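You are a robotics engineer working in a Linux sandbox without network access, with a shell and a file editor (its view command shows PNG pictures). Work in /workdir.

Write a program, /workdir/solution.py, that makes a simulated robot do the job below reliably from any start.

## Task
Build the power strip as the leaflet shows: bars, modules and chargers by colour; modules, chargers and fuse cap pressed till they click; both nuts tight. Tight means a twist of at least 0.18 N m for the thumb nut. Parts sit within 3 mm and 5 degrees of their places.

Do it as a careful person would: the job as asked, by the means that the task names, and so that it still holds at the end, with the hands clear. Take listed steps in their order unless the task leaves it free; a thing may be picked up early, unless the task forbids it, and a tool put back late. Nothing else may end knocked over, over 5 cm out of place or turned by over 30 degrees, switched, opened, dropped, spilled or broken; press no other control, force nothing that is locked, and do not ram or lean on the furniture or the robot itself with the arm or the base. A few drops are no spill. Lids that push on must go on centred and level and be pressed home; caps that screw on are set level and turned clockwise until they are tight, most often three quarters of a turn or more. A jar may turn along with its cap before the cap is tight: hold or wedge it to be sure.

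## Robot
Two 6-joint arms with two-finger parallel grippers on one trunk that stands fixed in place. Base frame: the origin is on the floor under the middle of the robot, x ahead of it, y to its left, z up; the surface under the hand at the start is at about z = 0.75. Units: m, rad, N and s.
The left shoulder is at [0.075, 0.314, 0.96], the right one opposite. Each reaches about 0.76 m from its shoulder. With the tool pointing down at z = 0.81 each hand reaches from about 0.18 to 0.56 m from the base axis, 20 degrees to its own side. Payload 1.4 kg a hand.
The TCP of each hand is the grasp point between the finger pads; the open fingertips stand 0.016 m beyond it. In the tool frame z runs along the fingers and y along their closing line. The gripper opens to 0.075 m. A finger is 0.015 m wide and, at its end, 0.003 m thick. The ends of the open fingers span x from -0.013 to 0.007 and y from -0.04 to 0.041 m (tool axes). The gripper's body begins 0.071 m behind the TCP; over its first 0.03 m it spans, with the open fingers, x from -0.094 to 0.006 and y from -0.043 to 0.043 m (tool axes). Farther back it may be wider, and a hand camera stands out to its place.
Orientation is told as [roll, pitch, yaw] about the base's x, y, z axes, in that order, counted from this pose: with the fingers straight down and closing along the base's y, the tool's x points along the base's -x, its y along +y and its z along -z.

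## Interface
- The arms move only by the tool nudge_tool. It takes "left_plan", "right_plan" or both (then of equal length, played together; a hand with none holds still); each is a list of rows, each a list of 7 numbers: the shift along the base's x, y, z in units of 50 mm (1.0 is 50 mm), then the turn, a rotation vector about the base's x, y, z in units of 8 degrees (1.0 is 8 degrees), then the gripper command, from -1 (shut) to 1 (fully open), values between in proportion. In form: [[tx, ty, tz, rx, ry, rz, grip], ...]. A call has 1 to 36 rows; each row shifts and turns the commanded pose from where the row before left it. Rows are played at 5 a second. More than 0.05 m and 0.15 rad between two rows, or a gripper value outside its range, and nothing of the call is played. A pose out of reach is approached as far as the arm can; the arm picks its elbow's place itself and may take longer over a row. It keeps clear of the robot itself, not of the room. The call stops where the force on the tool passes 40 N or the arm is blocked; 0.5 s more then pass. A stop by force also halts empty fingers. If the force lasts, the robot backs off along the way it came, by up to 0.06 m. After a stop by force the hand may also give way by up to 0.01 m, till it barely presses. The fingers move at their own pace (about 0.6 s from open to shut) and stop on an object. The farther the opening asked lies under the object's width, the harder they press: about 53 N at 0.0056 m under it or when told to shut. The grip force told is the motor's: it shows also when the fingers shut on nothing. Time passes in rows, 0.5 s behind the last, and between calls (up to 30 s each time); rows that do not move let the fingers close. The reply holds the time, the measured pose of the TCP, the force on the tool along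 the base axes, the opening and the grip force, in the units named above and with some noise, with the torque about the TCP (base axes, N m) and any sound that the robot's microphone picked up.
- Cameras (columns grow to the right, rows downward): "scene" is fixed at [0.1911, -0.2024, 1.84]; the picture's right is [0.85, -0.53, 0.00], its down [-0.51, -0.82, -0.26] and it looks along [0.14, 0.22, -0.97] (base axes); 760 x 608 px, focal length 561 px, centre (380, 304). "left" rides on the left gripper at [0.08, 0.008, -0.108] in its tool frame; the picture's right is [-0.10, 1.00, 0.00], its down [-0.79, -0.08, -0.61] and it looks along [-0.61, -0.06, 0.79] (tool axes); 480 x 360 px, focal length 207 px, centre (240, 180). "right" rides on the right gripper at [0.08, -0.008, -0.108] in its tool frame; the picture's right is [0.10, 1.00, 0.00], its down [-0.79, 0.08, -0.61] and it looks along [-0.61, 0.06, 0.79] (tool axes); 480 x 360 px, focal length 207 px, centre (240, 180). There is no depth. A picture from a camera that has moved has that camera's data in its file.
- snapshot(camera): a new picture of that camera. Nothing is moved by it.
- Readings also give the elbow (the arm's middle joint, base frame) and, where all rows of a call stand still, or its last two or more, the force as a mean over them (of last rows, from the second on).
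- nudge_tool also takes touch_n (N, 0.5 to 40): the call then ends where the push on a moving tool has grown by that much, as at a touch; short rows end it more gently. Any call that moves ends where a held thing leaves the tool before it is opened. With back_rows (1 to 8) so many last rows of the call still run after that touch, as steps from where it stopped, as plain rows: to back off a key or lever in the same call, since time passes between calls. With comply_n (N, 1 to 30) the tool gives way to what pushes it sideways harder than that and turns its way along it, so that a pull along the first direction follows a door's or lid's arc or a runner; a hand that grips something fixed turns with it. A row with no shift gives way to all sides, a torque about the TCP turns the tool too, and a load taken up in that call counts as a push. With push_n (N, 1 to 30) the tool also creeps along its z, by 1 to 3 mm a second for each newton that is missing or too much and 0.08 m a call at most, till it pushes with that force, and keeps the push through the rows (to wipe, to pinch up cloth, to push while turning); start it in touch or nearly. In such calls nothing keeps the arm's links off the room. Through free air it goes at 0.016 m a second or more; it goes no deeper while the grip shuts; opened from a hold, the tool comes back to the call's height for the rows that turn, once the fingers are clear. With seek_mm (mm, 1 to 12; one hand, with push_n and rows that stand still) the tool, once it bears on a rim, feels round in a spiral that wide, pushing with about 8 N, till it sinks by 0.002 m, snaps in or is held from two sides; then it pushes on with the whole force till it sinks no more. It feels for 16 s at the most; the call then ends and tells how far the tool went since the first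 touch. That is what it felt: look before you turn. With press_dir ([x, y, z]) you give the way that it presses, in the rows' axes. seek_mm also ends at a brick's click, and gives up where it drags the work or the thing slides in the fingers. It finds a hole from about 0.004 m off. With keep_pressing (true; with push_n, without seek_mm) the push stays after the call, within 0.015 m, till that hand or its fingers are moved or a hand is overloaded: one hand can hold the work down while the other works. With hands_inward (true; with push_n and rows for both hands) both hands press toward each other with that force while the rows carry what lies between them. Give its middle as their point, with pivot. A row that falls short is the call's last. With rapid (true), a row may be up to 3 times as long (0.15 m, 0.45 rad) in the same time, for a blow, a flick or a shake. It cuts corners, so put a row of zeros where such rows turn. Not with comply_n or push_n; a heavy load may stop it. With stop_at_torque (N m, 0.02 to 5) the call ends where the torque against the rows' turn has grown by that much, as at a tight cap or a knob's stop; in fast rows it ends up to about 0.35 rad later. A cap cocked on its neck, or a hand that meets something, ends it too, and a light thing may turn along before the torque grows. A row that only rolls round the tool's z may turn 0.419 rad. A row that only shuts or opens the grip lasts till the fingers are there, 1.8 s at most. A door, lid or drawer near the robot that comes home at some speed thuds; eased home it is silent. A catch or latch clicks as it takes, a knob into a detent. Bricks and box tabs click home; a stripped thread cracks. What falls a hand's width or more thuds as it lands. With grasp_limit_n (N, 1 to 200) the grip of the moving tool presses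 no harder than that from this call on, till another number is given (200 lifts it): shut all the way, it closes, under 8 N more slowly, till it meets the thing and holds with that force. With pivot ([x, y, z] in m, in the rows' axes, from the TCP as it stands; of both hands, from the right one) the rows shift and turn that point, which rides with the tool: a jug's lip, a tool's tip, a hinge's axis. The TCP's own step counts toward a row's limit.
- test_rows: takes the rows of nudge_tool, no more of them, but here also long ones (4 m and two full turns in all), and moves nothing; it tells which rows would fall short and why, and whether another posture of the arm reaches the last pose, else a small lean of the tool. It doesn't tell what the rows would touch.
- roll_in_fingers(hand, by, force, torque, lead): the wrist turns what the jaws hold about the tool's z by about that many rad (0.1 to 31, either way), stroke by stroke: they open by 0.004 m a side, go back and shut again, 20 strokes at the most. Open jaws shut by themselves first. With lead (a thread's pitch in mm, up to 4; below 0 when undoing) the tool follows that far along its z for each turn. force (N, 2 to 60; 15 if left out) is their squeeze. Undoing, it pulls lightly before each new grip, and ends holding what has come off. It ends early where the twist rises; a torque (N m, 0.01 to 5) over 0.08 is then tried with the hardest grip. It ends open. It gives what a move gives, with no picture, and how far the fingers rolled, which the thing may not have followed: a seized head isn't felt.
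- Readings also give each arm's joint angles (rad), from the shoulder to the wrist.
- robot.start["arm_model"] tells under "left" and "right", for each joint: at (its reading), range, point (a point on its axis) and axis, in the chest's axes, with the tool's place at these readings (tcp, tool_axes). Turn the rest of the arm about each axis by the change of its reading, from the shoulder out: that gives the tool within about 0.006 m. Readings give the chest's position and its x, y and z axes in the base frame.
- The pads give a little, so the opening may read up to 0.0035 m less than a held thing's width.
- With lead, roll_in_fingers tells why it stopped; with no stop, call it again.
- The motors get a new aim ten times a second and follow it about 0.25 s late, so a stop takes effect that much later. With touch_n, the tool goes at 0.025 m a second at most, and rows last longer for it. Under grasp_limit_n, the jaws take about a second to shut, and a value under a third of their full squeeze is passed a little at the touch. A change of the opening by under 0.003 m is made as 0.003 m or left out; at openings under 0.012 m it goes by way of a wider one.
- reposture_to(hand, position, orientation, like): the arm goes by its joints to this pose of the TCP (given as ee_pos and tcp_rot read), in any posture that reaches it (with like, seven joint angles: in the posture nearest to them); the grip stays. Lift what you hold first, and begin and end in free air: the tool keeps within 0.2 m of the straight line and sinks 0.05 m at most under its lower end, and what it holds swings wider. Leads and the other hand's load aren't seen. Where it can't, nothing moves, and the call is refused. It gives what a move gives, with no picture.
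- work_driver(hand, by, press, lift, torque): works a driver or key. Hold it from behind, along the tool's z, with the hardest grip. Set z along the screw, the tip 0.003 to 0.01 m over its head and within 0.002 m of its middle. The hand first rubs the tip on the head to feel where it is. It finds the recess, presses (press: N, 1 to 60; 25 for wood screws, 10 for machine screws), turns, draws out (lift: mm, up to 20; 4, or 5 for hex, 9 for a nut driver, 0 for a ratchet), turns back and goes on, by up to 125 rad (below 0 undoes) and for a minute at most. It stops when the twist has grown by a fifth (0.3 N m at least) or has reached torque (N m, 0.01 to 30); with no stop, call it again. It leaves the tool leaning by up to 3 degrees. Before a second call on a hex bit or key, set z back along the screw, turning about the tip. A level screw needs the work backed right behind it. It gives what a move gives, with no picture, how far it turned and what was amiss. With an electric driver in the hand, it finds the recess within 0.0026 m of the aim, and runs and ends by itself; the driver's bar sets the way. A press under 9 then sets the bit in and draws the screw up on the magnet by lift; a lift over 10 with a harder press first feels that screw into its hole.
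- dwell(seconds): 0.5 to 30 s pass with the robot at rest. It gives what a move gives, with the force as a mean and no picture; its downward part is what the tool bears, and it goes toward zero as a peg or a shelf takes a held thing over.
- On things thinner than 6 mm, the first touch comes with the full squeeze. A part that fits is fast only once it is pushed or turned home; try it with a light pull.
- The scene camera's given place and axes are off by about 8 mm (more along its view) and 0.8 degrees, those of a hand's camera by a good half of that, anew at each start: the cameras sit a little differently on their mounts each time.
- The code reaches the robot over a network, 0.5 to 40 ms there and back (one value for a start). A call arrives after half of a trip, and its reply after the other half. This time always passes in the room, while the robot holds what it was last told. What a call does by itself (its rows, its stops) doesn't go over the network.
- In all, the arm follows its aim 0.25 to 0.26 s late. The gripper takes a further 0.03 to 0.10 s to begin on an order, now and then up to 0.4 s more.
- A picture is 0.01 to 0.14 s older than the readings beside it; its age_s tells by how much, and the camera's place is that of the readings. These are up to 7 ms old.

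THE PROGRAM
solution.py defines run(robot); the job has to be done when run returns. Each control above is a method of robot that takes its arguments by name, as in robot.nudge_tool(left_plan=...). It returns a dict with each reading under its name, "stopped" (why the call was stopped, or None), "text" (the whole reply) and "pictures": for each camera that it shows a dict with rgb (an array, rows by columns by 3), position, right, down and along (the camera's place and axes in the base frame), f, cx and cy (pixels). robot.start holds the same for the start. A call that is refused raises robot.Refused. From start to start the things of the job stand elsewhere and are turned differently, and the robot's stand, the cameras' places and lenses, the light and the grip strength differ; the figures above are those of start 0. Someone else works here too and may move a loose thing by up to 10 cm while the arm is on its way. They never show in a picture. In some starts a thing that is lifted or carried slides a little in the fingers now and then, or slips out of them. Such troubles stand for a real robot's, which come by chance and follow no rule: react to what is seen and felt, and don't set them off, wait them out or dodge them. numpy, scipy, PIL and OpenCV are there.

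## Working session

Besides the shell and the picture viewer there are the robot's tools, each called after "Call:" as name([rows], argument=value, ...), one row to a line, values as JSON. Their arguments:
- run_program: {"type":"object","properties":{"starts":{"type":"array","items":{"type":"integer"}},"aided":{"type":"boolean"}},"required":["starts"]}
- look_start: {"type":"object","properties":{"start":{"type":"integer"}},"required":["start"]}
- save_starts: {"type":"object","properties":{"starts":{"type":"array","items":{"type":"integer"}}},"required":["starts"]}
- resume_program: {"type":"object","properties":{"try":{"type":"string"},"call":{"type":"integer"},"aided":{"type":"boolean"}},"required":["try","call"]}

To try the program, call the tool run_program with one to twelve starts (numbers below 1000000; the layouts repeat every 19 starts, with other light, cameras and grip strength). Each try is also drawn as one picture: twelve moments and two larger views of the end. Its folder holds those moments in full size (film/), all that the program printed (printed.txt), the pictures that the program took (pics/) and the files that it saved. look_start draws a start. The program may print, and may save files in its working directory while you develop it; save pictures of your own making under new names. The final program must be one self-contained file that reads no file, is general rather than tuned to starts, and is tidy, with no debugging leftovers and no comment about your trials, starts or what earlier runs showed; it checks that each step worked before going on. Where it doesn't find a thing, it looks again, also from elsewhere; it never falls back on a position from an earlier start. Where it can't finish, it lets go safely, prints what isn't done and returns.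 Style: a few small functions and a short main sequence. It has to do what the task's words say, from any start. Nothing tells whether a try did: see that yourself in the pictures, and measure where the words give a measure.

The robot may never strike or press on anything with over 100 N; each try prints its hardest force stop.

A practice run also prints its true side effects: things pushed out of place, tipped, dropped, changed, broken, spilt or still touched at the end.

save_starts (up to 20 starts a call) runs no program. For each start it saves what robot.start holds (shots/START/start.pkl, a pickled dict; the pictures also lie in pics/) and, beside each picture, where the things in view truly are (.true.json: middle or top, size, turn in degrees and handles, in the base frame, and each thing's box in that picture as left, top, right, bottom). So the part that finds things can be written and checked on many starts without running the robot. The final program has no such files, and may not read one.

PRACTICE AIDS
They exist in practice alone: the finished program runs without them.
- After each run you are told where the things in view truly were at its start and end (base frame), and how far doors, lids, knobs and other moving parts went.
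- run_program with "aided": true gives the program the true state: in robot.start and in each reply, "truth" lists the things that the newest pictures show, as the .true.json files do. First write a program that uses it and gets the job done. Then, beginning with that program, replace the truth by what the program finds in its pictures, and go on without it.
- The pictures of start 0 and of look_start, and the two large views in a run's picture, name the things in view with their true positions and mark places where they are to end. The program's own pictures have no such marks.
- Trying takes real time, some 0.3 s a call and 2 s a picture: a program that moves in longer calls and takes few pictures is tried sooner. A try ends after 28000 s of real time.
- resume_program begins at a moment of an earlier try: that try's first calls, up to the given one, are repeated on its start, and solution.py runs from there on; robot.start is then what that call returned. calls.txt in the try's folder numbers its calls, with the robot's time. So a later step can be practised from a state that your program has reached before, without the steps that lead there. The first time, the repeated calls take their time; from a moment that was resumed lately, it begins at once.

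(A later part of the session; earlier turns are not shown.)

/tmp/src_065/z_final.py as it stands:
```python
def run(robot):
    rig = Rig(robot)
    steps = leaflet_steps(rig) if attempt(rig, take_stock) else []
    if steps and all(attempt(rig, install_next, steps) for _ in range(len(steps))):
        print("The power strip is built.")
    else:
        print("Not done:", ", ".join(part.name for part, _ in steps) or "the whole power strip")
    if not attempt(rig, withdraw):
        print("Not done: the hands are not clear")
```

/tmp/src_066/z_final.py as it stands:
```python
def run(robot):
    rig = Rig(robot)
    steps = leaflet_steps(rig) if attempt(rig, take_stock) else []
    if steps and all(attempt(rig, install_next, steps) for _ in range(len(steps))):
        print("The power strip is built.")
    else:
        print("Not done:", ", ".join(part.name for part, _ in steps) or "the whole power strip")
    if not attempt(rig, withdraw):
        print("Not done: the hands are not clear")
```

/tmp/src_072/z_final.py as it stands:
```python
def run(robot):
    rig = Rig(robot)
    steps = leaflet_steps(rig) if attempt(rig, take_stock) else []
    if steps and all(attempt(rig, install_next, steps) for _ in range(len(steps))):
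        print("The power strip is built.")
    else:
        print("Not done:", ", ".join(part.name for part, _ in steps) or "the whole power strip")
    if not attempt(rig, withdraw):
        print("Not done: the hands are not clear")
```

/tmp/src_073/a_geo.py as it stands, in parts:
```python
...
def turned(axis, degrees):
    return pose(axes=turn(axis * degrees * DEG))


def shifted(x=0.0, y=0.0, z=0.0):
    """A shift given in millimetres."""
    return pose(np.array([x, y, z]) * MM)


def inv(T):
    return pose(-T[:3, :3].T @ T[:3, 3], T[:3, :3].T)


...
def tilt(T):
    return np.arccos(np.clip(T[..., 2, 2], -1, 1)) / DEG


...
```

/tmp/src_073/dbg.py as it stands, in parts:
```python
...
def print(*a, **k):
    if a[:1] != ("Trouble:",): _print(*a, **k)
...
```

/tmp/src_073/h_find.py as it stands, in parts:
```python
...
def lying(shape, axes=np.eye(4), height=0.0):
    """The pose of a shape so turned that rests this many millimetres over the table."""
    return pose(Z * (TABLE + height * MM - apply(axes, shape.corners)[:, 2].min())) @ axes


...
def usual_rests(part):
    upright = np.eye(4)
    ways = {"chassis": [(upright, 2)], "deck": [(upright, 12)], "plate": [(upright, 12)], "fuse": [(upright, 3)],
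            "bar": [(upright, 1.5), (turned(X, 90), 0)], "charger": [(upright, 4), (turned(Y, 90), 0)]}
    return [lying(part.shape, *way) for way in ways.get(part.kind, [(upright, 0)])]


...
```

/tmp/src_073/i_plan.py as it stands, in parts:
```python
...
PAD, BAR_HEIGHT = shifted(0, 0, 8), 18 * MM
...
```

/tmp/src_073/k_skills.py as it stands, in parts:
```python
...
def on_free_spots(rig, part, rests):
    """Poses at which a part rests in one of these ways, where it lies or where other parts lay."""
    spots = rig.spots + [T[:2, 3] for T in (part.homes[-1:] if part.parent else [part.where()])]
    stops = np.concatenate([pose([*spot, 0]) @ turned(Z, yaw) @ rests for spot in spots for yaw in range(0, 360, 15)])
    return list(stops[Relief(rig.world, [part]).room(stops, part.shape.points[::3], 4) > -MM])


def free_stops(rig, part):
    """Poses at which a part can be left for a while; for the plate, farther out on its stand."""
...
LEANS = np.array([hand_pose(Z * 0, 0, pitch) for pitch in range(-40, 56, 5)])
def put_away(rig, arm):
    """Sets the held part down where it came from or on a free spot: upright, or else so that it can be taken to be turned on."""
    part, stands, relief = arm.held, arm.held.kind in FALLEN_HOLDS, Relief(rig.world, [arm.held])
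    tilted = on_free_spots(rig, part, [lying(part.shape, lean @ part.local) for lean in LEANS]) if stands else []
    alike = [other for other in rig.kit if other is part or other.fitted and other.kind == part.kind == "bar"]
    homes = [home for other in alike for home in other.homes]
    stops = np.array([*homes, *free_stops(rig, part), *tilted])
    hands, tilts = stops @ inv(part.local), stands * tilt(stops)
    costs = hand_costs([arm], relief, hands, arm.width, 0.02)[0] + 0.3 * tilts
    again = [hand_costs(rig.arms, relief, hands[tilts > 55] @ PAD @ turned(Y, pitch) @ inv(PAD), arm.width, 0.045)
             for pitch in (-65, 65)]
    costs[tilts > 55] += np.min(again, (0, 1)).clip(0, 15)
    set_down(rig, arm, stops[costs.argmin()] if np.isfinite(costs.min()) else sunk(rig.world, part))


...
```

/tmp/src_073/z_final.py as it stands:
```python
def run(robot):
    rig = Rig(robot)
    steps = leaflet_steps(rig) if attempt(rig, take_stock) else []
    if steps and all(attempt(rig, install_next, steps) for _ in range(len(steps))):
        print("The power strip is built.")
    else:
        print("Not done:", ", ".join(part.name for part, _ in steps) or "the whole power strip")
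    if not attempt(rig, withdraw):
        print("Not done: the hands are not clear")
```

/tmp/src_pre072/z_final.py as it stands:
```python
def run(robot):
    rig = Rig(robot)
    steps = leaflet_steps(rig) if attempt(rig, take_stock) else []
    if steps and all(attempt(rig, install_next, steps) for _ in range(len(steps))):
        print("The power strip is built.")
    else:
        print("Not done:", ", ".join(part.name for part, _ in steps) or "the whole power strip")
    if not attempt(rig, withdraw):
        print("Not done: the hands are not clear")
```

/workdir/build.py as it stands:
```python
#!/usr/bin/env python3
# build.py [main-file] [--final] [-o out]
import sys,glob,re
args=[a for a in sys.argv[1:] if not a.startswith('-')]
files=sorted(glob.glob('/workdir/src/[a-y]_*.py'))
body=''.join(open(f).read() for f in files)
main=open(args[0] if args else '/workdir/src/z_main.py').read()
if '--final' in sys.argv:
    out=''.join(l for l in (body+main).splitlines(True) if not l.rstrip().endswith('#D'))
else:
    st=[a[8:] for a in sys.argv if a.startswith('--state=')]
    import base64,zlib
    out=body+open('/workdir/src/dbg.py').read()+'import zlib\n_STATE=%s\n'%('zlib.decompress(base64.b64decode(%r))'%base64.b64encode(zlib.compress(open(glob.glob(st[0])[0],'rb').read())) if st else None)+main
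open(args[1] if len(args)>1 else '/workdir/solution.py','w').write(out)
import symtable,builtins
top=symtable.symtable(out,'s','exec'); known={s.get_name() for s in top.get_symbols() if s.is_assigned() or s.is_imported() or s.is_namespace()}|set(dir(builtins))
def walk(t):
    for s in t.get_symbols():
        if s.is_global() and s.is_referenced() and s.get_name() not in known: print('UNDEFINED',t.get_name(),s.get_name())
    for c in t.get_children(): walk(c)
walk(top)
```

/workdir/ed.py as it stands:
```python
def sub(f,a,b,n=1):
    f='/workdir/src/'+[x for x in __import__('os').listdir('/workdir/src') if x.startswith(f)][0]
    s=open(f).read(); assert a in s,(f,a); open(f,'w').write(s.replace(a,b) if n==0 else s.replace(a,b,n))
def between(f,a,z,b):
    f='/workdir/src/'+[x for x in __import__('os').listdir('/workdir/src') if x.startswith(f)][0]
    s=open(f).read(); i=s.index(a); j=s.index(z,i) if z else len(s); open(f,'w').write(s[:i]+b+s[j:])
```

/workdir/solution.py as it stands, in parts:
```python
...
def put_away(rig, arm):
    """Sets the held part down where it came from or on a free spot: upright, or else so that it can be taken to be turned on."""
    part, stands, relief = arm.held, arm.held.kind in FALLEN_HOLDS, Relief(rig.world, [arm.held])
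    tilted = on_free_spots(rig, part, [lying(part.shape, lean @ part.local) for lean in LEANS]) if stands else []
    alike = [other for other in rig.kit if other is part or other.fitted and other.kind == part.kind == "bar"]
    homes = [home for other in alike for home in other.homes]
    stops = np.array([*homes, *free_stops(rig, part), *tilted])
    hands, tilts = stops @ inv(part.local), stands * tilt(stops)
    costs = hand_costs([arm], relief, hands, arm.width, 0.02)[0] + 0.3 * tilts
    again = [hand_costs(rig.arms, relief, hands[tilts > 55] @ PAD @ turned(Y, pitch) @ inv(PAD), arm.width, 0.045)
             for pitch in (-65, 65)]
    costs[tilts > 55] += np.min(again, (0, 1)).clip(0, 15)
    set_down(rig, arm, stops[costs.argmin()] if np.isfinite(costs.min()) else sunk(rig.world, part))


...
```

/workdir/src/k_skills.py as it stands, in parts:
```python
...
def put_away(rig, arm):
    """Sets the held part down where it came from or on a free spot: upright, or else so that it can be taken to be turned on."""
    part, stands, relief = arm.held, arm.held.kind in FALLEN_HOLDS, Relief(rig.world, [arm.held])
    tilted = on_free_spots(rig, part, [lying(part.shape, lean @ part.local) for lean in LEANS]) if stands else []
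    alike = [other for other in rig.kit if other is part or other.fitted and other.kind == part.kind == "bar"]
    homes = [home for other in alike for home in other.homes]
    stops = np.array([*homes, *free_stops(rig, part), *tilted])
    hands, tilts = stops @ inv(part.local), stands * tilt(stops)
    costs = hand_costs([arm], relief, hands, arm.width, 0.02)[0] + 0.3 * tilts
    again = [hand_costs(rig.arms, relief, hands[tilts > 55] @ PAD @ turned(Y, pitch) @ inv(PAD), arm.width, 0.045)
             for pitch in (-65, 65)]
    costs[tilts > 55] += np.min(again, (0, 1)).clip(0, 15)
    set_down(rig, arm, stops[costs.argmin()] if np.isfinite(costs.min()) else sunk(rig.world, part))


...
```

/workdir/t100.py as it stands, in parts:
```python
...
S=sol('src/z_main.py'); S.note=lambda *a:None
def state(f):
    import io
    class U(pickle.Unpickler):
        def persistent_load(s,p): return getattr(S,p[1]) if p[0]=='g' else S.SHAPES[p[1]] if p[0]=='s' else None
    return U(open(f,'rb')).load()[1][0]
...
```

View /workdir/v/a.png

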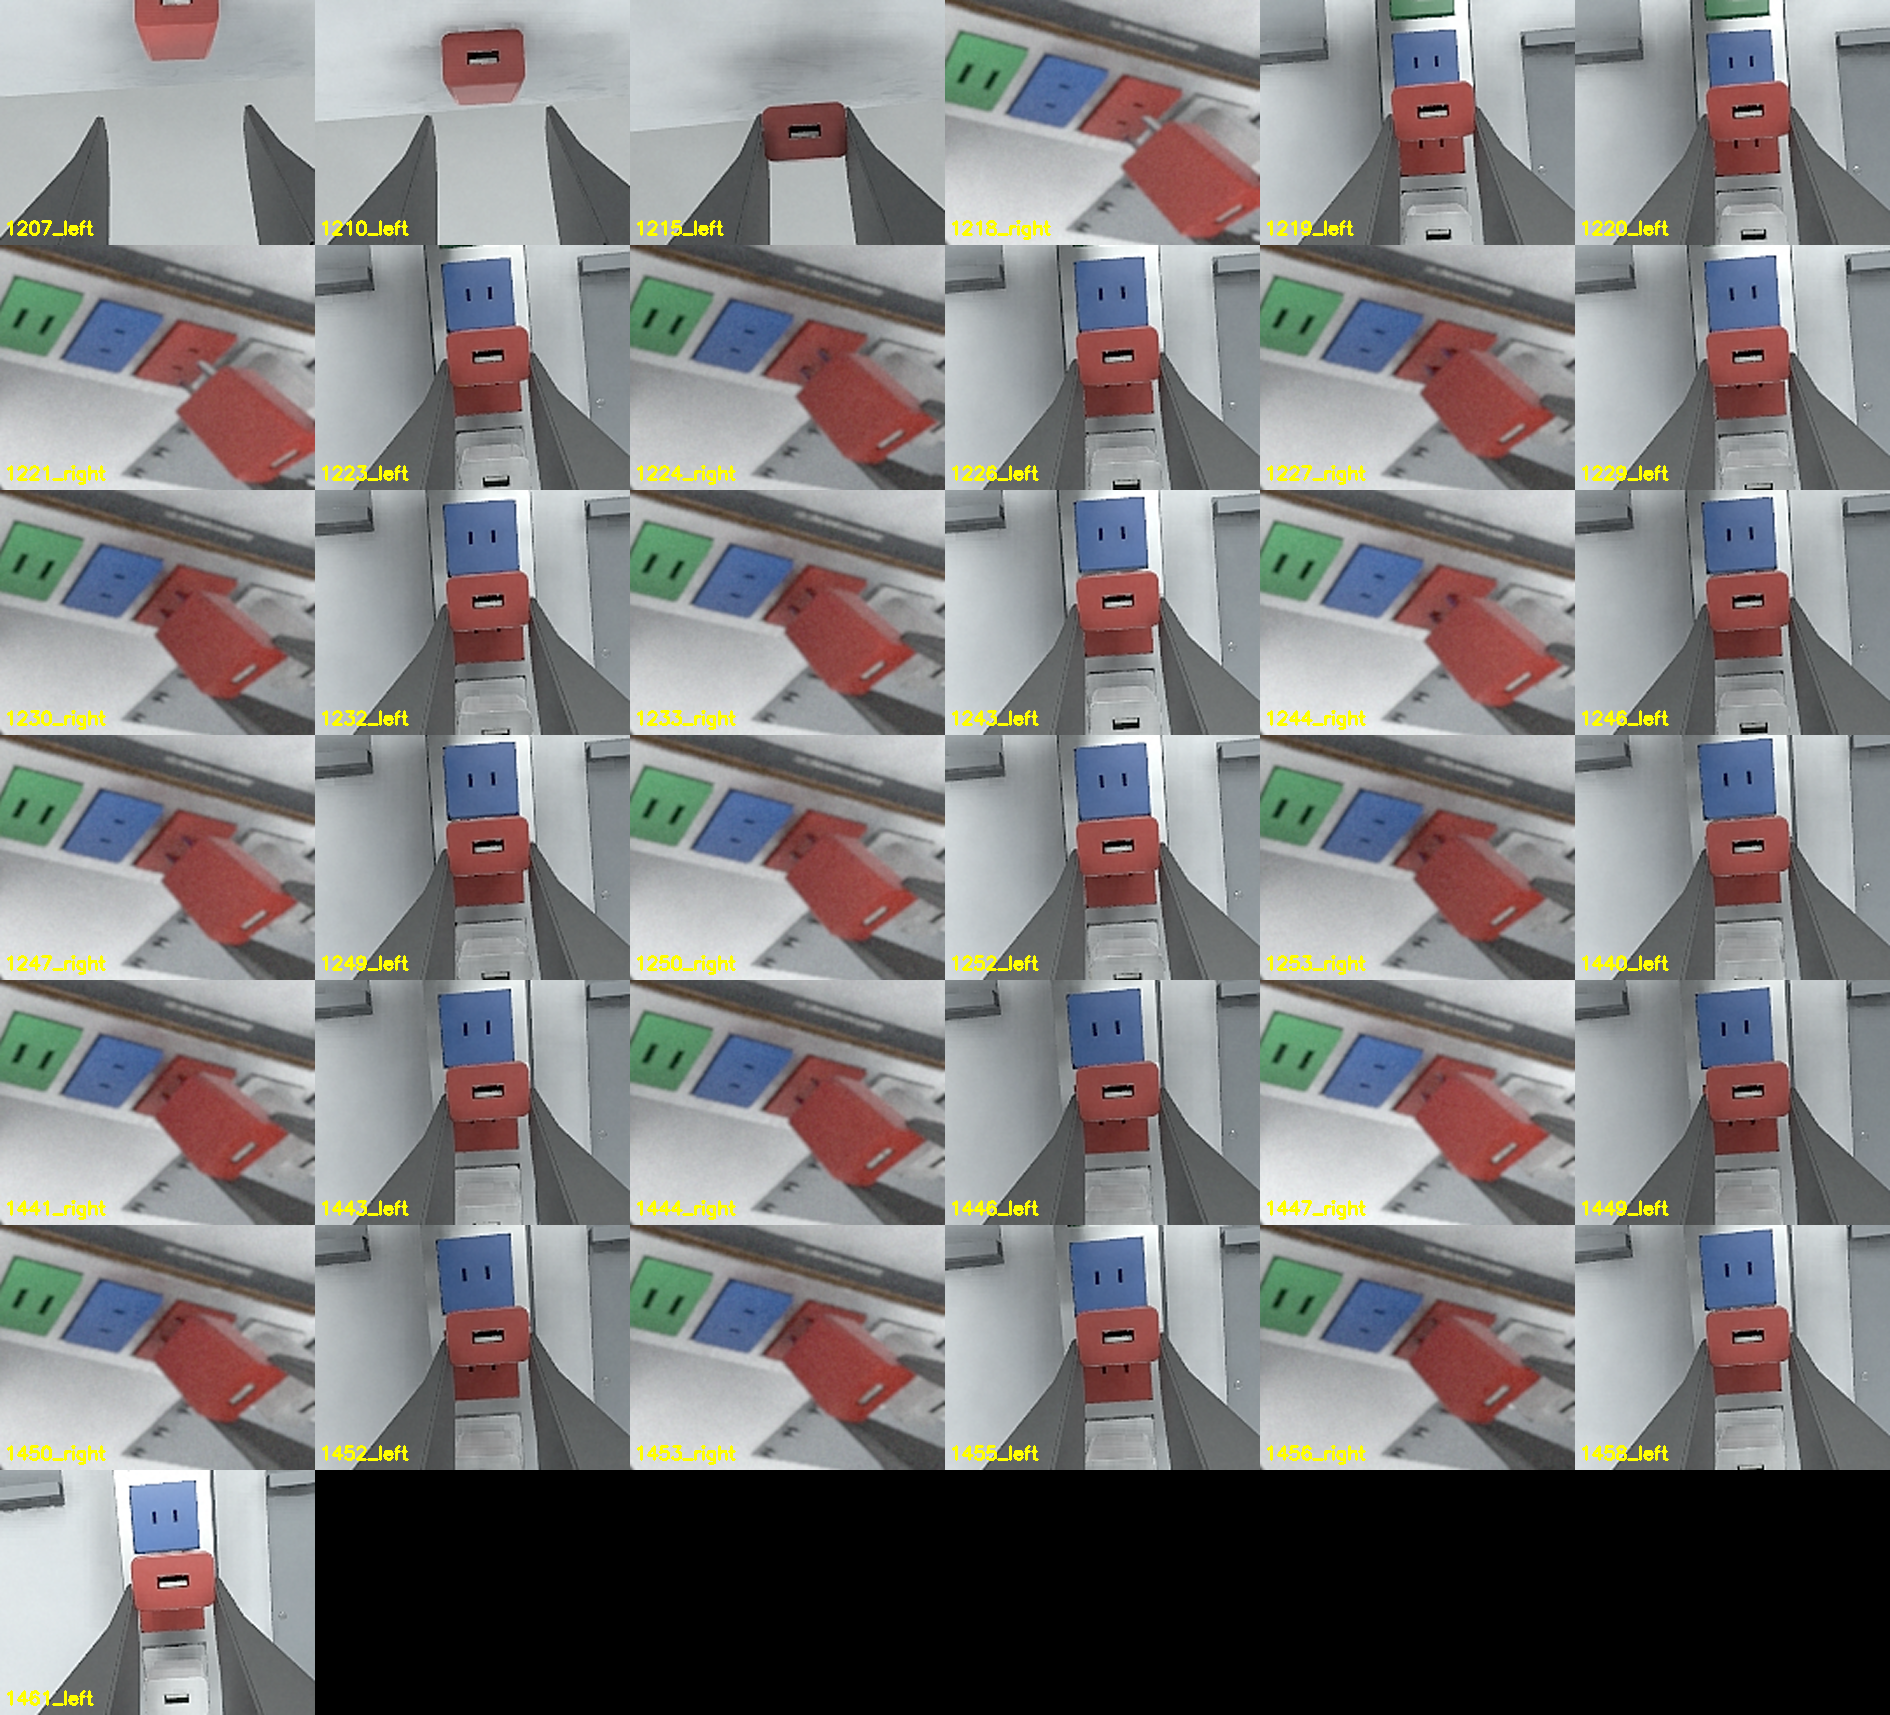

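```bash
cd /workdir && export OMP_NUM_THREADS=1 && grep -n -A12 "^def usual_rests\|^def fallen_rests\|^def lying(" src/h_find.py && cat > t112.py <<'E'
# can a held part always be put away on the table?
from t100 import *
import collections
res=collections.defaultdict(list)
def sunk(w,p): raise KeyError
S.sunk=sunk; S.set_down=lambda *a:None
for f in sorted(glob.glob('runs/06[35]_*/state_*over_*')):
    kind=f[:-4].split('_')[-1]
    if kind not in sys.argv[1:] or len(res[kind])>=90: continue
    rig=state(f); arm=[a for a in rig.arms if a.held][0]; p=arm.held; L=p.local
    for rot in (-7,7):
        p.local=S.shifted(z=10)@S.PAD@S.turned(S.Y,rot)@S.inv(S.PAD)@L
        try: S.put_away(rig,arm); res[kind].append(1)
        except KeyError: res[kind].append(0)
for k,v in res.items(): print(k,sum(v),len(v))
E
time python3 t112.py charger
```

```text
101:def lying(shape, axes=np.eye(4), height=0.0):
102-    """The pose of a shape so turned that rests this many millimetres over the table."""
103-    return pose(Z * (TABLE + height * MM - apply(axes, shape.corners)[:, 2].min())) @ axes
104-
105-
106-def lying_doubt(part, mm, degrees, askew=1):
107-    turns = (1.5 * askew, 0.4 * askew, degrees / 4) if part.long else (0.6 * askew, 0.6 * askew, degrees)
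108-    return doubt((mm, mm, 0.4 + 0.4 * askew), turns)
109-
110-
111:def usual_rests(part):
112-    upright = np.eye(4)
113-    ways = {"chassis": [(upright, 2)], "deck": [(upright, 12)], "plate": [(upright, 12)], "fuse": [(upright, 3)],
114-            "bar": [(upright, 1.5), (turned(X, 90), 0)], "charger": [(upright, 4), (turned(Y, 90), 0)]}
115-    return [lying(part.shape, *way) for way in ways.get(part.kind, [(upright, 0)])]
116-
117-
118:def fallen_rests(part):
119-    """The further ways in which a part may come to lie once it has been moved."""
120-    flat, side, end = (np.eye(4), 0), (turned(X, 90), 0), (turned(Y, 90), 0)
121-    ways = {"bar": [(turned(X, 90), 8)], "deck": [flat], "plate": [flat], "charger": [side],
122-            "module": [side, end], "block": [side, end], "nut": [(turned(Y, 90) @ turned(Z, 22.5), 0)]}
123-    return [lying(part.shape, *way) for way in ways.get(part.kind, [end])]
124-
125-
126-def leaning_on(chassis, part):
127-    """Guesses at a board that has slid off the chassis and leans on its side."""
128-    places = product(range(-75, 76, 25), ENDS, ((64, 10, 12), (52, 19, 33))) if part.kind in ("deck", "plate") else []
129-    return [(chassis.where() @ shifted(x, side * y, z) @ turned(X, -side * roll), doubt((5, 9, 3), (1, 8, 1)))
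130-            for x, side, (y, z, roll) in places]
charger 89 90
real	0m3.940s
user	0m3.417s
sys	0m0.481s
```

```bash
cd /workdir && export OMP_NUM_THREADS=1 && sed -i 's/for rot in (-7,7)/for rot in (-15,-7,0,7,15)/; s/>=90/>=400/' t112.py && python3 t112.py charger module block nut cap fuse && cat > /tmp/e.py <<'E'
from ed import *
sub('k','''    tilted = on_free_spots(rig, part, [lying(part.shape, lean @ part.local) for lean in LEANS]) if stands else []
''','''    rests = [lying(part.shape, lean @ part.local) for lean in LEANS] if stands else [usual_rests(part)[-1] @ turned(Z, 180)]
    further = on_free_spots(rig, part, rests) if stands or part.kind == "charger" else []
''')
sub('k','*free_stops(rig, part), *tilted]','*free_stops(rig, part), *further]')
E
PYTHONPATH=. python3 /tmp/e.py && python3 t112.py charger module block nut cap fuse
```

```text
fuse 94 100
cap 100 100
charger 265 300
module 400 400
block 200 200
nut 200 200
fuse 94 100
cap 100 100
charger 265 300
module 400 400
block 200 200
nut 200 200
```

```bash
cd /workdir && export OMP_NUM_THREADS=1 && cp /tmp/src_073/k_skills.py src/ && cat > /tmp/e.py <<'E'
from ed import *
sub('k','''    tilted = on_free_spots(rig, part, [lying(part.shape, lean @ part.local) for lean in LEANS]) if stands else []
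''','''    rests = [lying(part.shape, T) for T in LEANS @ part.local if stands or part.kind == "charger" and tilt(T) > 55]
    tilted = on_free_spots(rig, part, rests) if rests else []
''')
sub('k','stops @ inv(part.local), stands * tilt(stops)','stops @ inv(part.local), tilt(stops) if stands else np.abs((tilt(stops) + 45) % 90 - 45)')
E
PYTHONPATH=. python3 /tmp/e.py && python3 t112.py charger module; for f in runs/0{42,45,47,54,63,65}_*/log.txt; do awk -v f=$f '/===== install/{if(c)print f,name,"slip",s,"press",p,"blocked",b; c=($0~/charger/);name=$3;s="";p=0;b=0;h=0} c&&/^in hand/{h=1} c&&/^way/{h=0} c&&h&&/^see .*charger .* True/{s=s" "$0} c&&/^PRESSED/{p++} c&&/^  off .*True/{b++} END{if(c)print f,name,"slip",s,"press",p,"blocked",b}' $f; done | awk '$NF>2 || /True/' | cut -c1-220; cat exp/m_drop6.py
```

```text
charger 299 300
module 400 400
runs/042_start192/log.txt red slip  see right red charger 95 0.87 True [ 0.1 -2.  -0.4  3.2  0.3 -0.1] press 1 blocked 2
runs/042_start193/log.txt white slip  see right white charger 98 0.59 True [ 0.  -1.4 -1.7  1.8  0.   0.2] press 1 blocked 0
runs/042_start194/log.txt white slip  see right white charger 98 0.64 True [ 0.1 -3.9 -0.8  2.2  0.2  0.4] press 1 blocked 1
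runs/042_start194/log.txt red slip  press 1 blocked 20
runs/042_start194/log.txt blue slip  press 1 blocked 7
runs/042_start197/log.txt white slip  see right white charger 110 0.72 True [ 0.3 -2.7  0.  -0.8 -0.2  0.2] press 1 blocked 0
runs/042_start199/log.txt white slip  see right white charger 128 0.54 True [-0.2  0.6  0.2  6.3  1.2  0.4] see right white charger 129 0.68 True [ 0.3 -0.4  7.  -7.2 -0.  -0.5] press 1 blocked 0
runs/045_start200/log.txt white slip  see right white charger 102 0.59 True [ 0.3 -3.8  0.  -0.6 -0.1 -0. ] press 1 blocked 1
runs/045_start201/log.txt red slip  press 1 blocked 5
runs/045_start202/log.txt white slip  see right white charger 98 0.6 True [ 0.  -2.1 -2.1  2.2 -0.   0.3] press 1 blocked 0
runs/045_start202/log.txt red slip  see right red charger 91 0.66 True [ 0.1 -2.3 -0.4  3.7  0.4 -0.1] see right red charger 89 0.63 True [ 0.2 -1.2 -0.7  2.8  0.2 -0. ] press 1 blocked 10
runs/045_start203/log.txt white slip  see right white charger 100 0.57 True [ 0.2 -4.   1.8 -4.9 -0.4 -0.5] press 1 blocked 0
runs/045_start203/log.txt red slip  see right red charger 121 0.6 True [ 0.3 -1.9 -0.8  3.7  0.5  0.5] press 1 blocked 1
runs/045_start205/log.txt white slip  see right white charger 98 0.62 True [ 0.  -2.8  0.3 -1.  -0.1  0.1] press 1 blocked 0
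runs/045_start206/log.txt white slip  see right white charger 106 0.61 True [ 0.3 -4.1  0.2 -1.1 -0.1 -0. ] press 1 blocked 0
runs/047_start211/log.txt red slip  see right red charger 92 0.56 True [ 0.1  0.1 -0.9  1.   0.5  0.2] press 1 blocked 1
runs/047_start213/log.txt white slip  see right white charger 102 0.62 True [ 0.3 -4.6  0.4 -1.2 -0.2  0.1] press 1 blocked 0
runs/047_start214/log.txt white slip  see right white charger 126 0.55 True [ 0.1  3.9 -8.  11.3  0.5  0.6] see right white charger 116 0.5 True [-0.1 -0.1 -1.5  3.2 -0.   0.2] see right white charger 116 0.65 True [-0.1
runs/047_start215/log.txt white slip  see right white charger 102 0.57 True [ 0.2 -4.5 -0.6  1.2  0.   0.3] press 1 blocked 0
runs/047_start215/log.txt red slip  see right red charger 92 0.58 True [ 0.1 -0.2 -0.2  0.6  0.2  0. ] press 1 blocked 1
runs/047_start219/log.txt white slip  see right white charger 98 0.59 True [ 0.2 -3.8 -0.1 -0.2 -0.1  0.1] press 1 blocked 1
runs/047_start219/log.txt red slip  press 1 blocked 6
runs/047_start219/log.txt blue slip  see right blue charger 108 0.74 True [ 0.1 -2.   0.9 -1.9 -0.3 -0.1] press 1 blocked 1
runs/054_start221/log.txt white slip  see right white charger 99 0.61 True [ 0.  -3.6  0.4 -1.1 -0.1  0. ] press 1 blocked 0
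runs/054_start221/log.txt red slip  see right red charger 113 0.67 True [ 0.3 -2.6 -0.6  4.4  0.5  0.2] see right red charger 112 0.68 True [ 0.2 -1.8 -0.9  4.3  0.4  0.1] press 1 blocked 10
runs/054_start222/log.txt white slip  see right white charger 106 0.61 True [ 0.1 -4.2  0.5 -1.6 -0.1  0.1] press 1 blocked 2
runs/054_start222/log.txt red slip  see right red charger 112 0.68 True [ 0.2 -2.8 -0.5  4.3  0.4 -0. ] see right red charger 91 0.6 True [-0.2  0.6 -0.2 -0.8 -0.1 -0.2] press 1 blocked 1
runs/054_start223/log.txt red slip  press 1 blocked 5
runs/054_start224/log.txt white slip  see right white charger 98 0.64 True [ 0.  -2.4 -0.1  0.1 -0.1  0.1] press 1 blocked 0
runs/054_start224/log.txt red slip  press 1 blocked 3
runs/054_start225/log.txt white slip  see right white charger 108 0.68 True [ 0.6 -7.8  0.3 -0.8 -0.2 -0. ] press 1 blocked 0
runs/054_start227/log.txt red slip  see right red charger 124 0.58 True [ -0.1   1.6   4.9 -11.5  -0.4  -0.3] see right red charger 122 0.45 True [0. 0. 0. 0. 0. 0.] see right red charger 124 0.44 True [0. 0. 0. 0. 0. 0.
runs/054_start228/log.txt white slip  press 1 blocked 5
runs/063_start230/log.txt red slip  see right red charger 112 0.63 True [ 0.2 -2.5 -0.7  4.2  0.4 -0.1] press 1 blocked 1
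runs/063_start231/log.txt white slip  see right white charger 103 0.63 True [ 0.1 -3.4  0.7 -1.6 -0.1  0.1] press 1 blocked 0
runs/063_start232/log.txt white slip  see right white charger 103 0.61 True [ 0.2 -4.2 -0.6  0.8  0.   0.3] press 1 blocked 0
runs/063_start234/log.txt white slip  see right white charger 108 0.67 True [ 0.  -1.2 -0.4 -0.4 -0.2  0.2] press 1 blocked 0
runs/063_start236/log.txt red slip  press 1 blocked 5
runs/063_start237/log.txt red slip  see right red charger 119 0.5 True [0. 0. 0. 0. 0. 0.] see right red charger 118 0.53 True [-0.   0.7 -0.  -1.  -0.   0.1] press 1 blocked 0
runs/063_start238/log.txt white slip  see right white charger 98 0.58 True [ 0.1 -2.7  0.3 -0.9 -0.1  0.2] press 1 blocked 0
runs/063_start239/log.txt white slip  see right white charger 92 1.0 True [ 0.4 -4.4 -1.3  4.4  0.4  0.4] press 1 blocked 0
runs/063_start239/log.txt red slip  press 1 blocked 5
runs/065_start259/log.txt red slip  see right red charger 89 0.7 True [ 0.2 -2.4 -0.6  3.8  0.5  0. ] press 1 blocked 0
runs/065_start260/log.txt white slip  see right white charger 103 0.62 True [ 0.3 -4.4  0.6 -1.7 -0.2 -0.1] press 1 blocked 1
runs/065_start260/log.txt red slip  see right red charger 112 0.64 True [ 0.4 -3.4 -0.9  5.5  0.6  0.3] press 3 blocked 10
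runs/065_start262/log.txt white slip  see right white charger 109 0.6 True [ 0.1 -2.7  0.6 -1.2 -0.2 -0. ] press 1 blocked 0
runs/065_start262/log.txt red slip  see right red charger 112 0.76 True [ 0.2 -1.8 -1.1  4.1  0.4  0.2] press 1 blocked 0
runs/065_start263/log.txt white slip  see right white charger 102 0.58 True [ 0.1 -3.9  0.4 -1.2 -0.2  0.2] press 1 blocked 0
runs/065_start263/log.txt red slip  press 1 blocked 4
runs/065_start264/log.txt red slip  press 1 blocked 8
runs/065_start266/log.txt white slip  see right white charger 98 0.69 True [ 0.2 -3.7  1.1 -2.6 -0.3 -0. ] press 1 blocked 0
runs/065_start267/log.txt red slip  see right red charger 128 0.59 True [ -0.2   1.3   5.2 -11.2  -0.4  -0.5] press 1 blocked 0
ATTEMPTS = 4
def run(robot):
    robot = Spy(robot)
    try:
        if _STATE: rig, = revive(robot, _STATE)
        else:
            rig = Rig(robot); assert attempt(rig, take_stock); rig.steps = [s for s in leaflet_steps(rig) if s[0].name in ('fuse', 'deck', 'black module', 'red module', 'grey module')]; keep('stock', rig)
            rng = np.random.default_rng(int(robot.start['pictures']['scene']['rgb'].sum()))
            _DROP.update(rng=rng, p=1.0, kinds=('nut', 'fuse', 'cap'))
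        bad = 0
        while rig.steps and bad < 3:
            if not attempt(rig, install_next, rig.steps):
                part = rig.steps.pop(0)[0]; bad += 1 + 3 * (part.kind in ('deck', 'plate'))
                print('FAILED', part.name); note('FAILED', part.name); attempt(rig, withdraw)
        attempt(rig, withdraw)
    except Exception as e:
        import traceback; note(traceback.format_exc()); print('EXC', repr(e)[:200])
    __import__('sys').stdout.flush(); __import__('sys').tracebacklimit = 0; raise SystemError('experiment')
```

```bash
cd /workdir && for r in 065_start260 054_start221 065_start264 045_start202; do echo == $r; awk '/===== install red charger/{c=1} /===== install blue charger|===== install white charger/{c=0} c' runs/$r/log.txt | grep -E '^way|^in hand|^  off|PRESSED|PLACED|charger.*True' | cut -c1-130 | awk '!/^  off .*False/ || NR<9' ; done
```

```text
== 065_start260
way red charger 3.143 [(1, 3276, 2)] 2 2
in hand [-0.6 -0.1  1.2  0.2  1.5  0.5] 0.021
  off 40.4 [ 0.6 -0.6 26.5 -0.1  0.  -0. ] [0. 0.] False [0.8 0.3 1. ]
see right red charger 112 0.64 True [ 0.4 -3.4 -0.9  5.5  0.6  0.3]
  off 24.8 [ 1.8 -1.5 17.8 -0.5 -0.4 -0.2] [ 0. -0.] False [1. 0. 0.]
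  off 17.6 [-0.  -0.4 14.7  0.1  0.   0.1] [ 0. -0.] False [ 0.4 -0.7 -1.1]
  off 14.6 [-0.7  0.6 14.3  0.1  0.  -0.1] [ 0. -0.] False [0.7 0.9 3.5]
  off 14.4 [ 0.2 -1.2 17.6 -0.4 -0.2  0.3] [-0.  0.] True [ 0.5 -0.1 -1.1]
  off 14.0 [ 0.3 -0.7 20.1  0.3  0.2  0.1] [ 0.  -0.5] True [ 2.1  1.5 -0.7]
  off 14.2 [ 0.4  0.3 20.7 -0.1 -0.2 -0. ] [0.3 0.6] True [ 0.   0.1 -0.7]
  off 14.2 [ 0.9 -0.9 17.9 -0.2 -0.1 -0. ] [-0.6 -0.1] True [ 0.2 -0.5 -0.7]
  off [-0.5  0.2 13.9  0.7  0.5  0.2]
PRESSED False 34 [-1.1 -0.6 14.8  2.6  2.   0.7]
  off 14.2 [ 0.7 -1.8 21.6  0.5  0.4  0.2] [ 1.3 -0.9] True [ 0.1 -1.3  0.2]
  off 14.1 [ 0.5  0.  17.5 -0.1 -0.1  0.1] [-0.2  1.1] True [ 0.   0.2 -0.5]
  off 14.0 [ 1.  -0.8 18.6 -0.  -0.1 -0.2] [-0.4 -1.1] True [-0.7 -0.2 -1.7]
  off 13.9 [-0.  -2.1 19.8 -0.2  0.   0.5] [0.9 0.4] True [-0.2 -0.3 -1.1]
  off [ 0.7  0.5 13.4  0.1  0.1 -0.2]
PRESSED False 34 [ 0.3  0.6 14.1 -0.5  0.2  0.1]
  off 14.1 [-0.4  3.8 20.1  0.1 -0.1 -0.6] [-2.   0.9] True [-0.1  0.3 -0.7]
  off 13.7 [ 0.3 -1.  19.4  0.1  0.1 -0.1] [ 0.5 -1. ] True [ 2.7  1.3 -1.2]
  off [-0.1 -2.7  7.9 -0.1  0.1  0.1]
PRESSED True 29 [-1.  -2.  -1.3 -0.1  1.2 -0. ]
PLACED red charger True [-0.9 -1.2  0.8  1.5  2.3  0.3]
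== 054_start221
way red charger 3.13 [(1, 3276, 2)] 2 2
in hand [ 0.6 -0.1  0.7  0.4  1.1  0.8] 0.0211
  off 39.9 [-0.2  0.1 24.6 -0.1  0.2  0.1] [0. 0.] False [0.9 0.  0.7]
see right red charger 113 0.67 True [ 0.3 -2.6 -0.6  4.4  0.5  0.2]
  off 24.0 [ 0.2 -1.1 15.6 -0.5 -0.4 -0.2] [0. 0.] False [ 1.2  0.9 -0.2]
  off 15.8 [-0.4 -1.2 15.5 -0.1 -0.1  0.4] [0. 0.] False [1.4 0.3 4.1]
  off 15.8 [-0.2 -1.4 19.7 -0.  -0.3  0. ] [-0.  0.] True [ 0.3  0.3 -0.9]
  off 19.6 [-0.9  1.  17.8  0.5  0.4  0.2] [-0.  0.] False [-0.3  0.4  0.2]
  off 16.1 [-1.   0.5 24.7  0.3  0.4 -0. ] [ 0.  -0.4] True [3.5 2.7 0.2]
  off 16.2 [ 0.3 -0.1 22.  -0.1 -0.1  0.1] [0.3 0.4] True [-1.6 -0.2 -0.5]
  off 16.3 [ 0.1 -0.1 20.5 -0.  -0.1 -0. ] [-0.6 -0.1] True [-0.1  0.4 -1.4]
  off 16.4 [ 1.9 -3.2 18.5 -0.4 -0.3  0.1] [ 0.6 -0.4] True [ 0.   0.1 -0.9]
  off 16.4 [ 0.3  0.7 23.4  0.2 -0.   0.1] [-0.2  0.8] True [-0.6 -0.5 -1. ]
  off 16.5 [ 1.  -1.1 20.8 -0.2 -0.2 -0.1] [-0.4 -0.8] True [ 0.3  0.  -1.5]
  off 16.4 [ 1.1 -0.4 21.8 -0.1 -0.1 -0. ] [0.9 0.3] True [-1.2 -0.1 -0.2]
  off 16.5 [-0.2  1.3 24.5  0.1  0.2 -0.1] [-0.9  0.4] True [-0.9 -0.9 -1. ]
  off 16.6 [-0.3 -0.5 24.2 -0.1  0.1  0.2] [ 0.5 -1. ] True [3.6 2.1 0. ]
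see right red charger 112 0.68 True [ 0.2 -1.8 -0.9  4.3  0.4  0.1]
  off [ 0.5 -2.   8.5 -0.1  0.2  0.1]
PRESSED True 22 [ 0.2 -2.1  0.7 -0.4  0.2  0.2]
PLACED red charger True [-0.4 -3.5  0.5 -1.2 -0.3  0.9]
== 065_start264
way red charger 15.1137 [(1, 1097, 147), (1, 1827, 2)] 2 31
in hand [-0.3  0.1 -1.  -0.   0.5  0.1] 0.0323
way red charger 13.8882 [(1, 1827, 2)] 2 2
see right red charger 70 0.83 True [-1.6  0.6 -0.6  0.2 -2.8  0.1]
in hand [-0.4  0.1 -0.7  0.5  0.3 -0.3] 0.032
  off 40.0 [ 1.  -0.7 25.4 -0.2 -0.3 -0. ] [0. 0.] False [-0.5  0.2  0. ]
  off 25.5 [ 0.9 -0.1 19.2 -0.2 -0.5 -0.1] [0. 0.] False [-0.6  0.4 -0.4]
  off 19.2 [-0.7 -1.3 15.5 -0.1  0.3  0.3] [0. 0.] False [-0.4 -2.   2.2]
  off 15.7 [ 0.3  1.8 20.5  0.1 -0.1 -0.1] [-0.  0.] True [ 0.4 -0.8 -0.7]
  off 15.3 [-0.8 -1.8 20.  -0.5  0.7  0.3] [ 0.  -0.4] True [ 0.1 -0.9 -0.8]
  off 14.4 [ 0.4  0.4 18.2 -0.  -0.   0.1] [0.3 0.4] True [ 0.4  0.3 -0.8]
  off 16.5 [-0.3 -0.5 22.5 -0.2  0.3  0. ] [-0.6 -0.1] True [-0.3 -0.2 -1.4]
  off 16.4 [-0.8 -1.1 21.  -0.  -0.   0.4] [ 0.6 -0.4] True [ 0.5  0.6 -0.8]
  off 16.1 [ 0.5  0.9 21.6  0.   0.3 -0.3] [-0.2  0.8] True [ 0.1 -0.3 -0.3]
  off 15.8 [-0.  -0.1 19.5  0.5 -0.3  0. ] [-0.4 -0.8] True [ 1.3  0.4 -1.1]
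  off 16.3 [ 1.  -3.9 20.8 -0.4 -0.2  0.4] [0.9 0.3] True [ 0.   0.1 -1.4]
  off [ 0.1 -1.7  9.3 -0.3  1.1 -0.3]
PRESSED True 22 [ 2.6 -0.7 -0.4  0.2 -0.4 -1.3]
PLACED red charger True [ 2.1 -1.7  0.5  0.7  0.6 -0.9]
== 045_start202
way red charger 3.1315 [(1, 3276, 2)] 2 2
in hand [-0.5 -0.3 -0.8  0.7  0.4  0.4] 0.0208
  off 40.3 [ 0.1  0.4 24.9 -0.  -0.1  0. ] [0. 0.] False [0.3 0.  0.4]
see right red charger 91 0.66 True [ 0.1 -2.3 -0.4  3.7  0.4 -0.1]
  off 24.5 [ 1.2 -0.8 16.1 -0.2 -0.4 -0.4] [0. 0.] False [ 1.7  0.8 -1. ]
  off 15.9 [-0.7 -0.4 15.6  0.1  0.3  0.3] [0. 0.] False [1.9 1.  2.6]
  off 15.7 [-0.7 -0.3 22.4 -0.2 -0.1 -0. ] [-0.  0.] True [ 0.2  0.8 -0.7]
  off 22.3 [-0.5 -0.6 19.4  0.1  0.2  0.1] [-0.  0.] False [ 0.8  1.3 -0.1]
  off 15.9 [ 0.3 -0.9 20.9 -0.1 -0.  -0. ] [ 0.  -0.4] True [-1.4 -1.3  0.2]
  off 15.8 [ 0.6 -0.2 21.4 -0.1 -0.  -0. ] [0.3 0.4] True [-0.7 -0.4 -0.3]
  off 16.0 [ 0.5 -1.8 19.7 -0.3 -0.1 -0.1] [-0.6 -0.1] True [-2.1 -2.8 -0.4]
  off 15.9 [ 2.  -2.8 18.2 -0.3 -0.2  0.1] [ 0.6 -0.4] True [-0.4  0.  -1.4]
  off 16.0 [-0.3  0.3 22.2  0.1  0.1 -0. ] [-0.2  0.8] True [-0.3 -0.2 -0.8]
  off 16.0 [ 0.9 -2.1 21.9 -0.3 -0.1 -0.2] [-0.4 -0.8] True [-0.1 -0.2 -0.8]
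see right red charger 89 0.63 True [ 0.2 -1.2 -0.7  2.8  0.2 -0. ]
  off 15.9 [ 1.  -1.  21.4  0.1  0.   0.1] [0.9 0.3] True [-1.4  0.1 -1.7]
  off 16.1 [-0.2  1.4 24.4  0.3  0.3 -0. ] [-0.9  0.4] True [ 0.  -1.5 -0.8]
  off 16.1 [ 1.  -1.9 18.6 -0.2 -0.2  0. ] [ 0.5 -1. ] True [-0.5  0.5 -0.7]
  off [ 0.6 -0.5 10.1  0.5  0.2  0.1]
PRESSED True 22 [ 0.5 -0.6  0.3  0.  -0.3  0.2]
PLACED red charger True [-0.2 -1.   1.  -0.   0.4  0.7]
```

```bash
cd /workdir && export OMP_NUM_THREADS=1 && cat > /tmp/e.py <<'E'
from ed import *
sub('k','''    """Sets the held part down where it came from or on a free spot: upright, or else so that it can be taken to be turned on."""
''','''    """Sets the held part down where it came from or on a free spot, as square to the table as the hand can.

    A part that should stand but cannot be set upright is left so that it can be taken again and turned farther."""
''')
E
PYTHONPATH=. python3 /tmp/e.py && python3 t112.py charger module block nut cap fuse bar deck plate && python3 build.py src/z_final.py solution.py --final && diff final_073.py solution.py; awk 'length>135' solution.py | wc -l; grep -n "#D\|note(\|keep(\|told(\|inject\|open(\|pickle" solution.py; python3 -c "import solution" && cp solution.py final_074.py && cp -r src /tmp/src_074
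```

```text
fuse 94 100
cap 100 100
charger 299 300
bar 203 300
deck 84 100
module 400 400
block 200 200
plate 93 100
nut 200 200
1767c1767,1769
<     """Sets the held part down where it came from or on a free spot: upright, or else so that it can be taken to be turned on."""
---
>     """Sets the held part down where it came from or on a free spot, as square to the table as the hand can.
> 
>     A part that should stand but cannot be set upright is left so that it can be taken again and turned farther."""
1769c1771,1772
<     tilted = on_free_spots(rig, part, [lying(part.shape, lean @ part.local) for lean in LEANS]) if stands else []
---
>     rests = [lying(part.shape, T) for T in LEANS @ part.local if stands or part.kind == "charger" and tilt(T) > 55]
>     tilted = on_free_spots(rig, part, rests) if rests else []
1773c1776
<     hands, tilts = stops @ inv(part.local), stands * tilt(stops)
---
>     hands, tilts = stops @ inv(part.local), tilt(stops) if stands else np.abs((tilt(stops) + 45) % 90 - 45)
0
```

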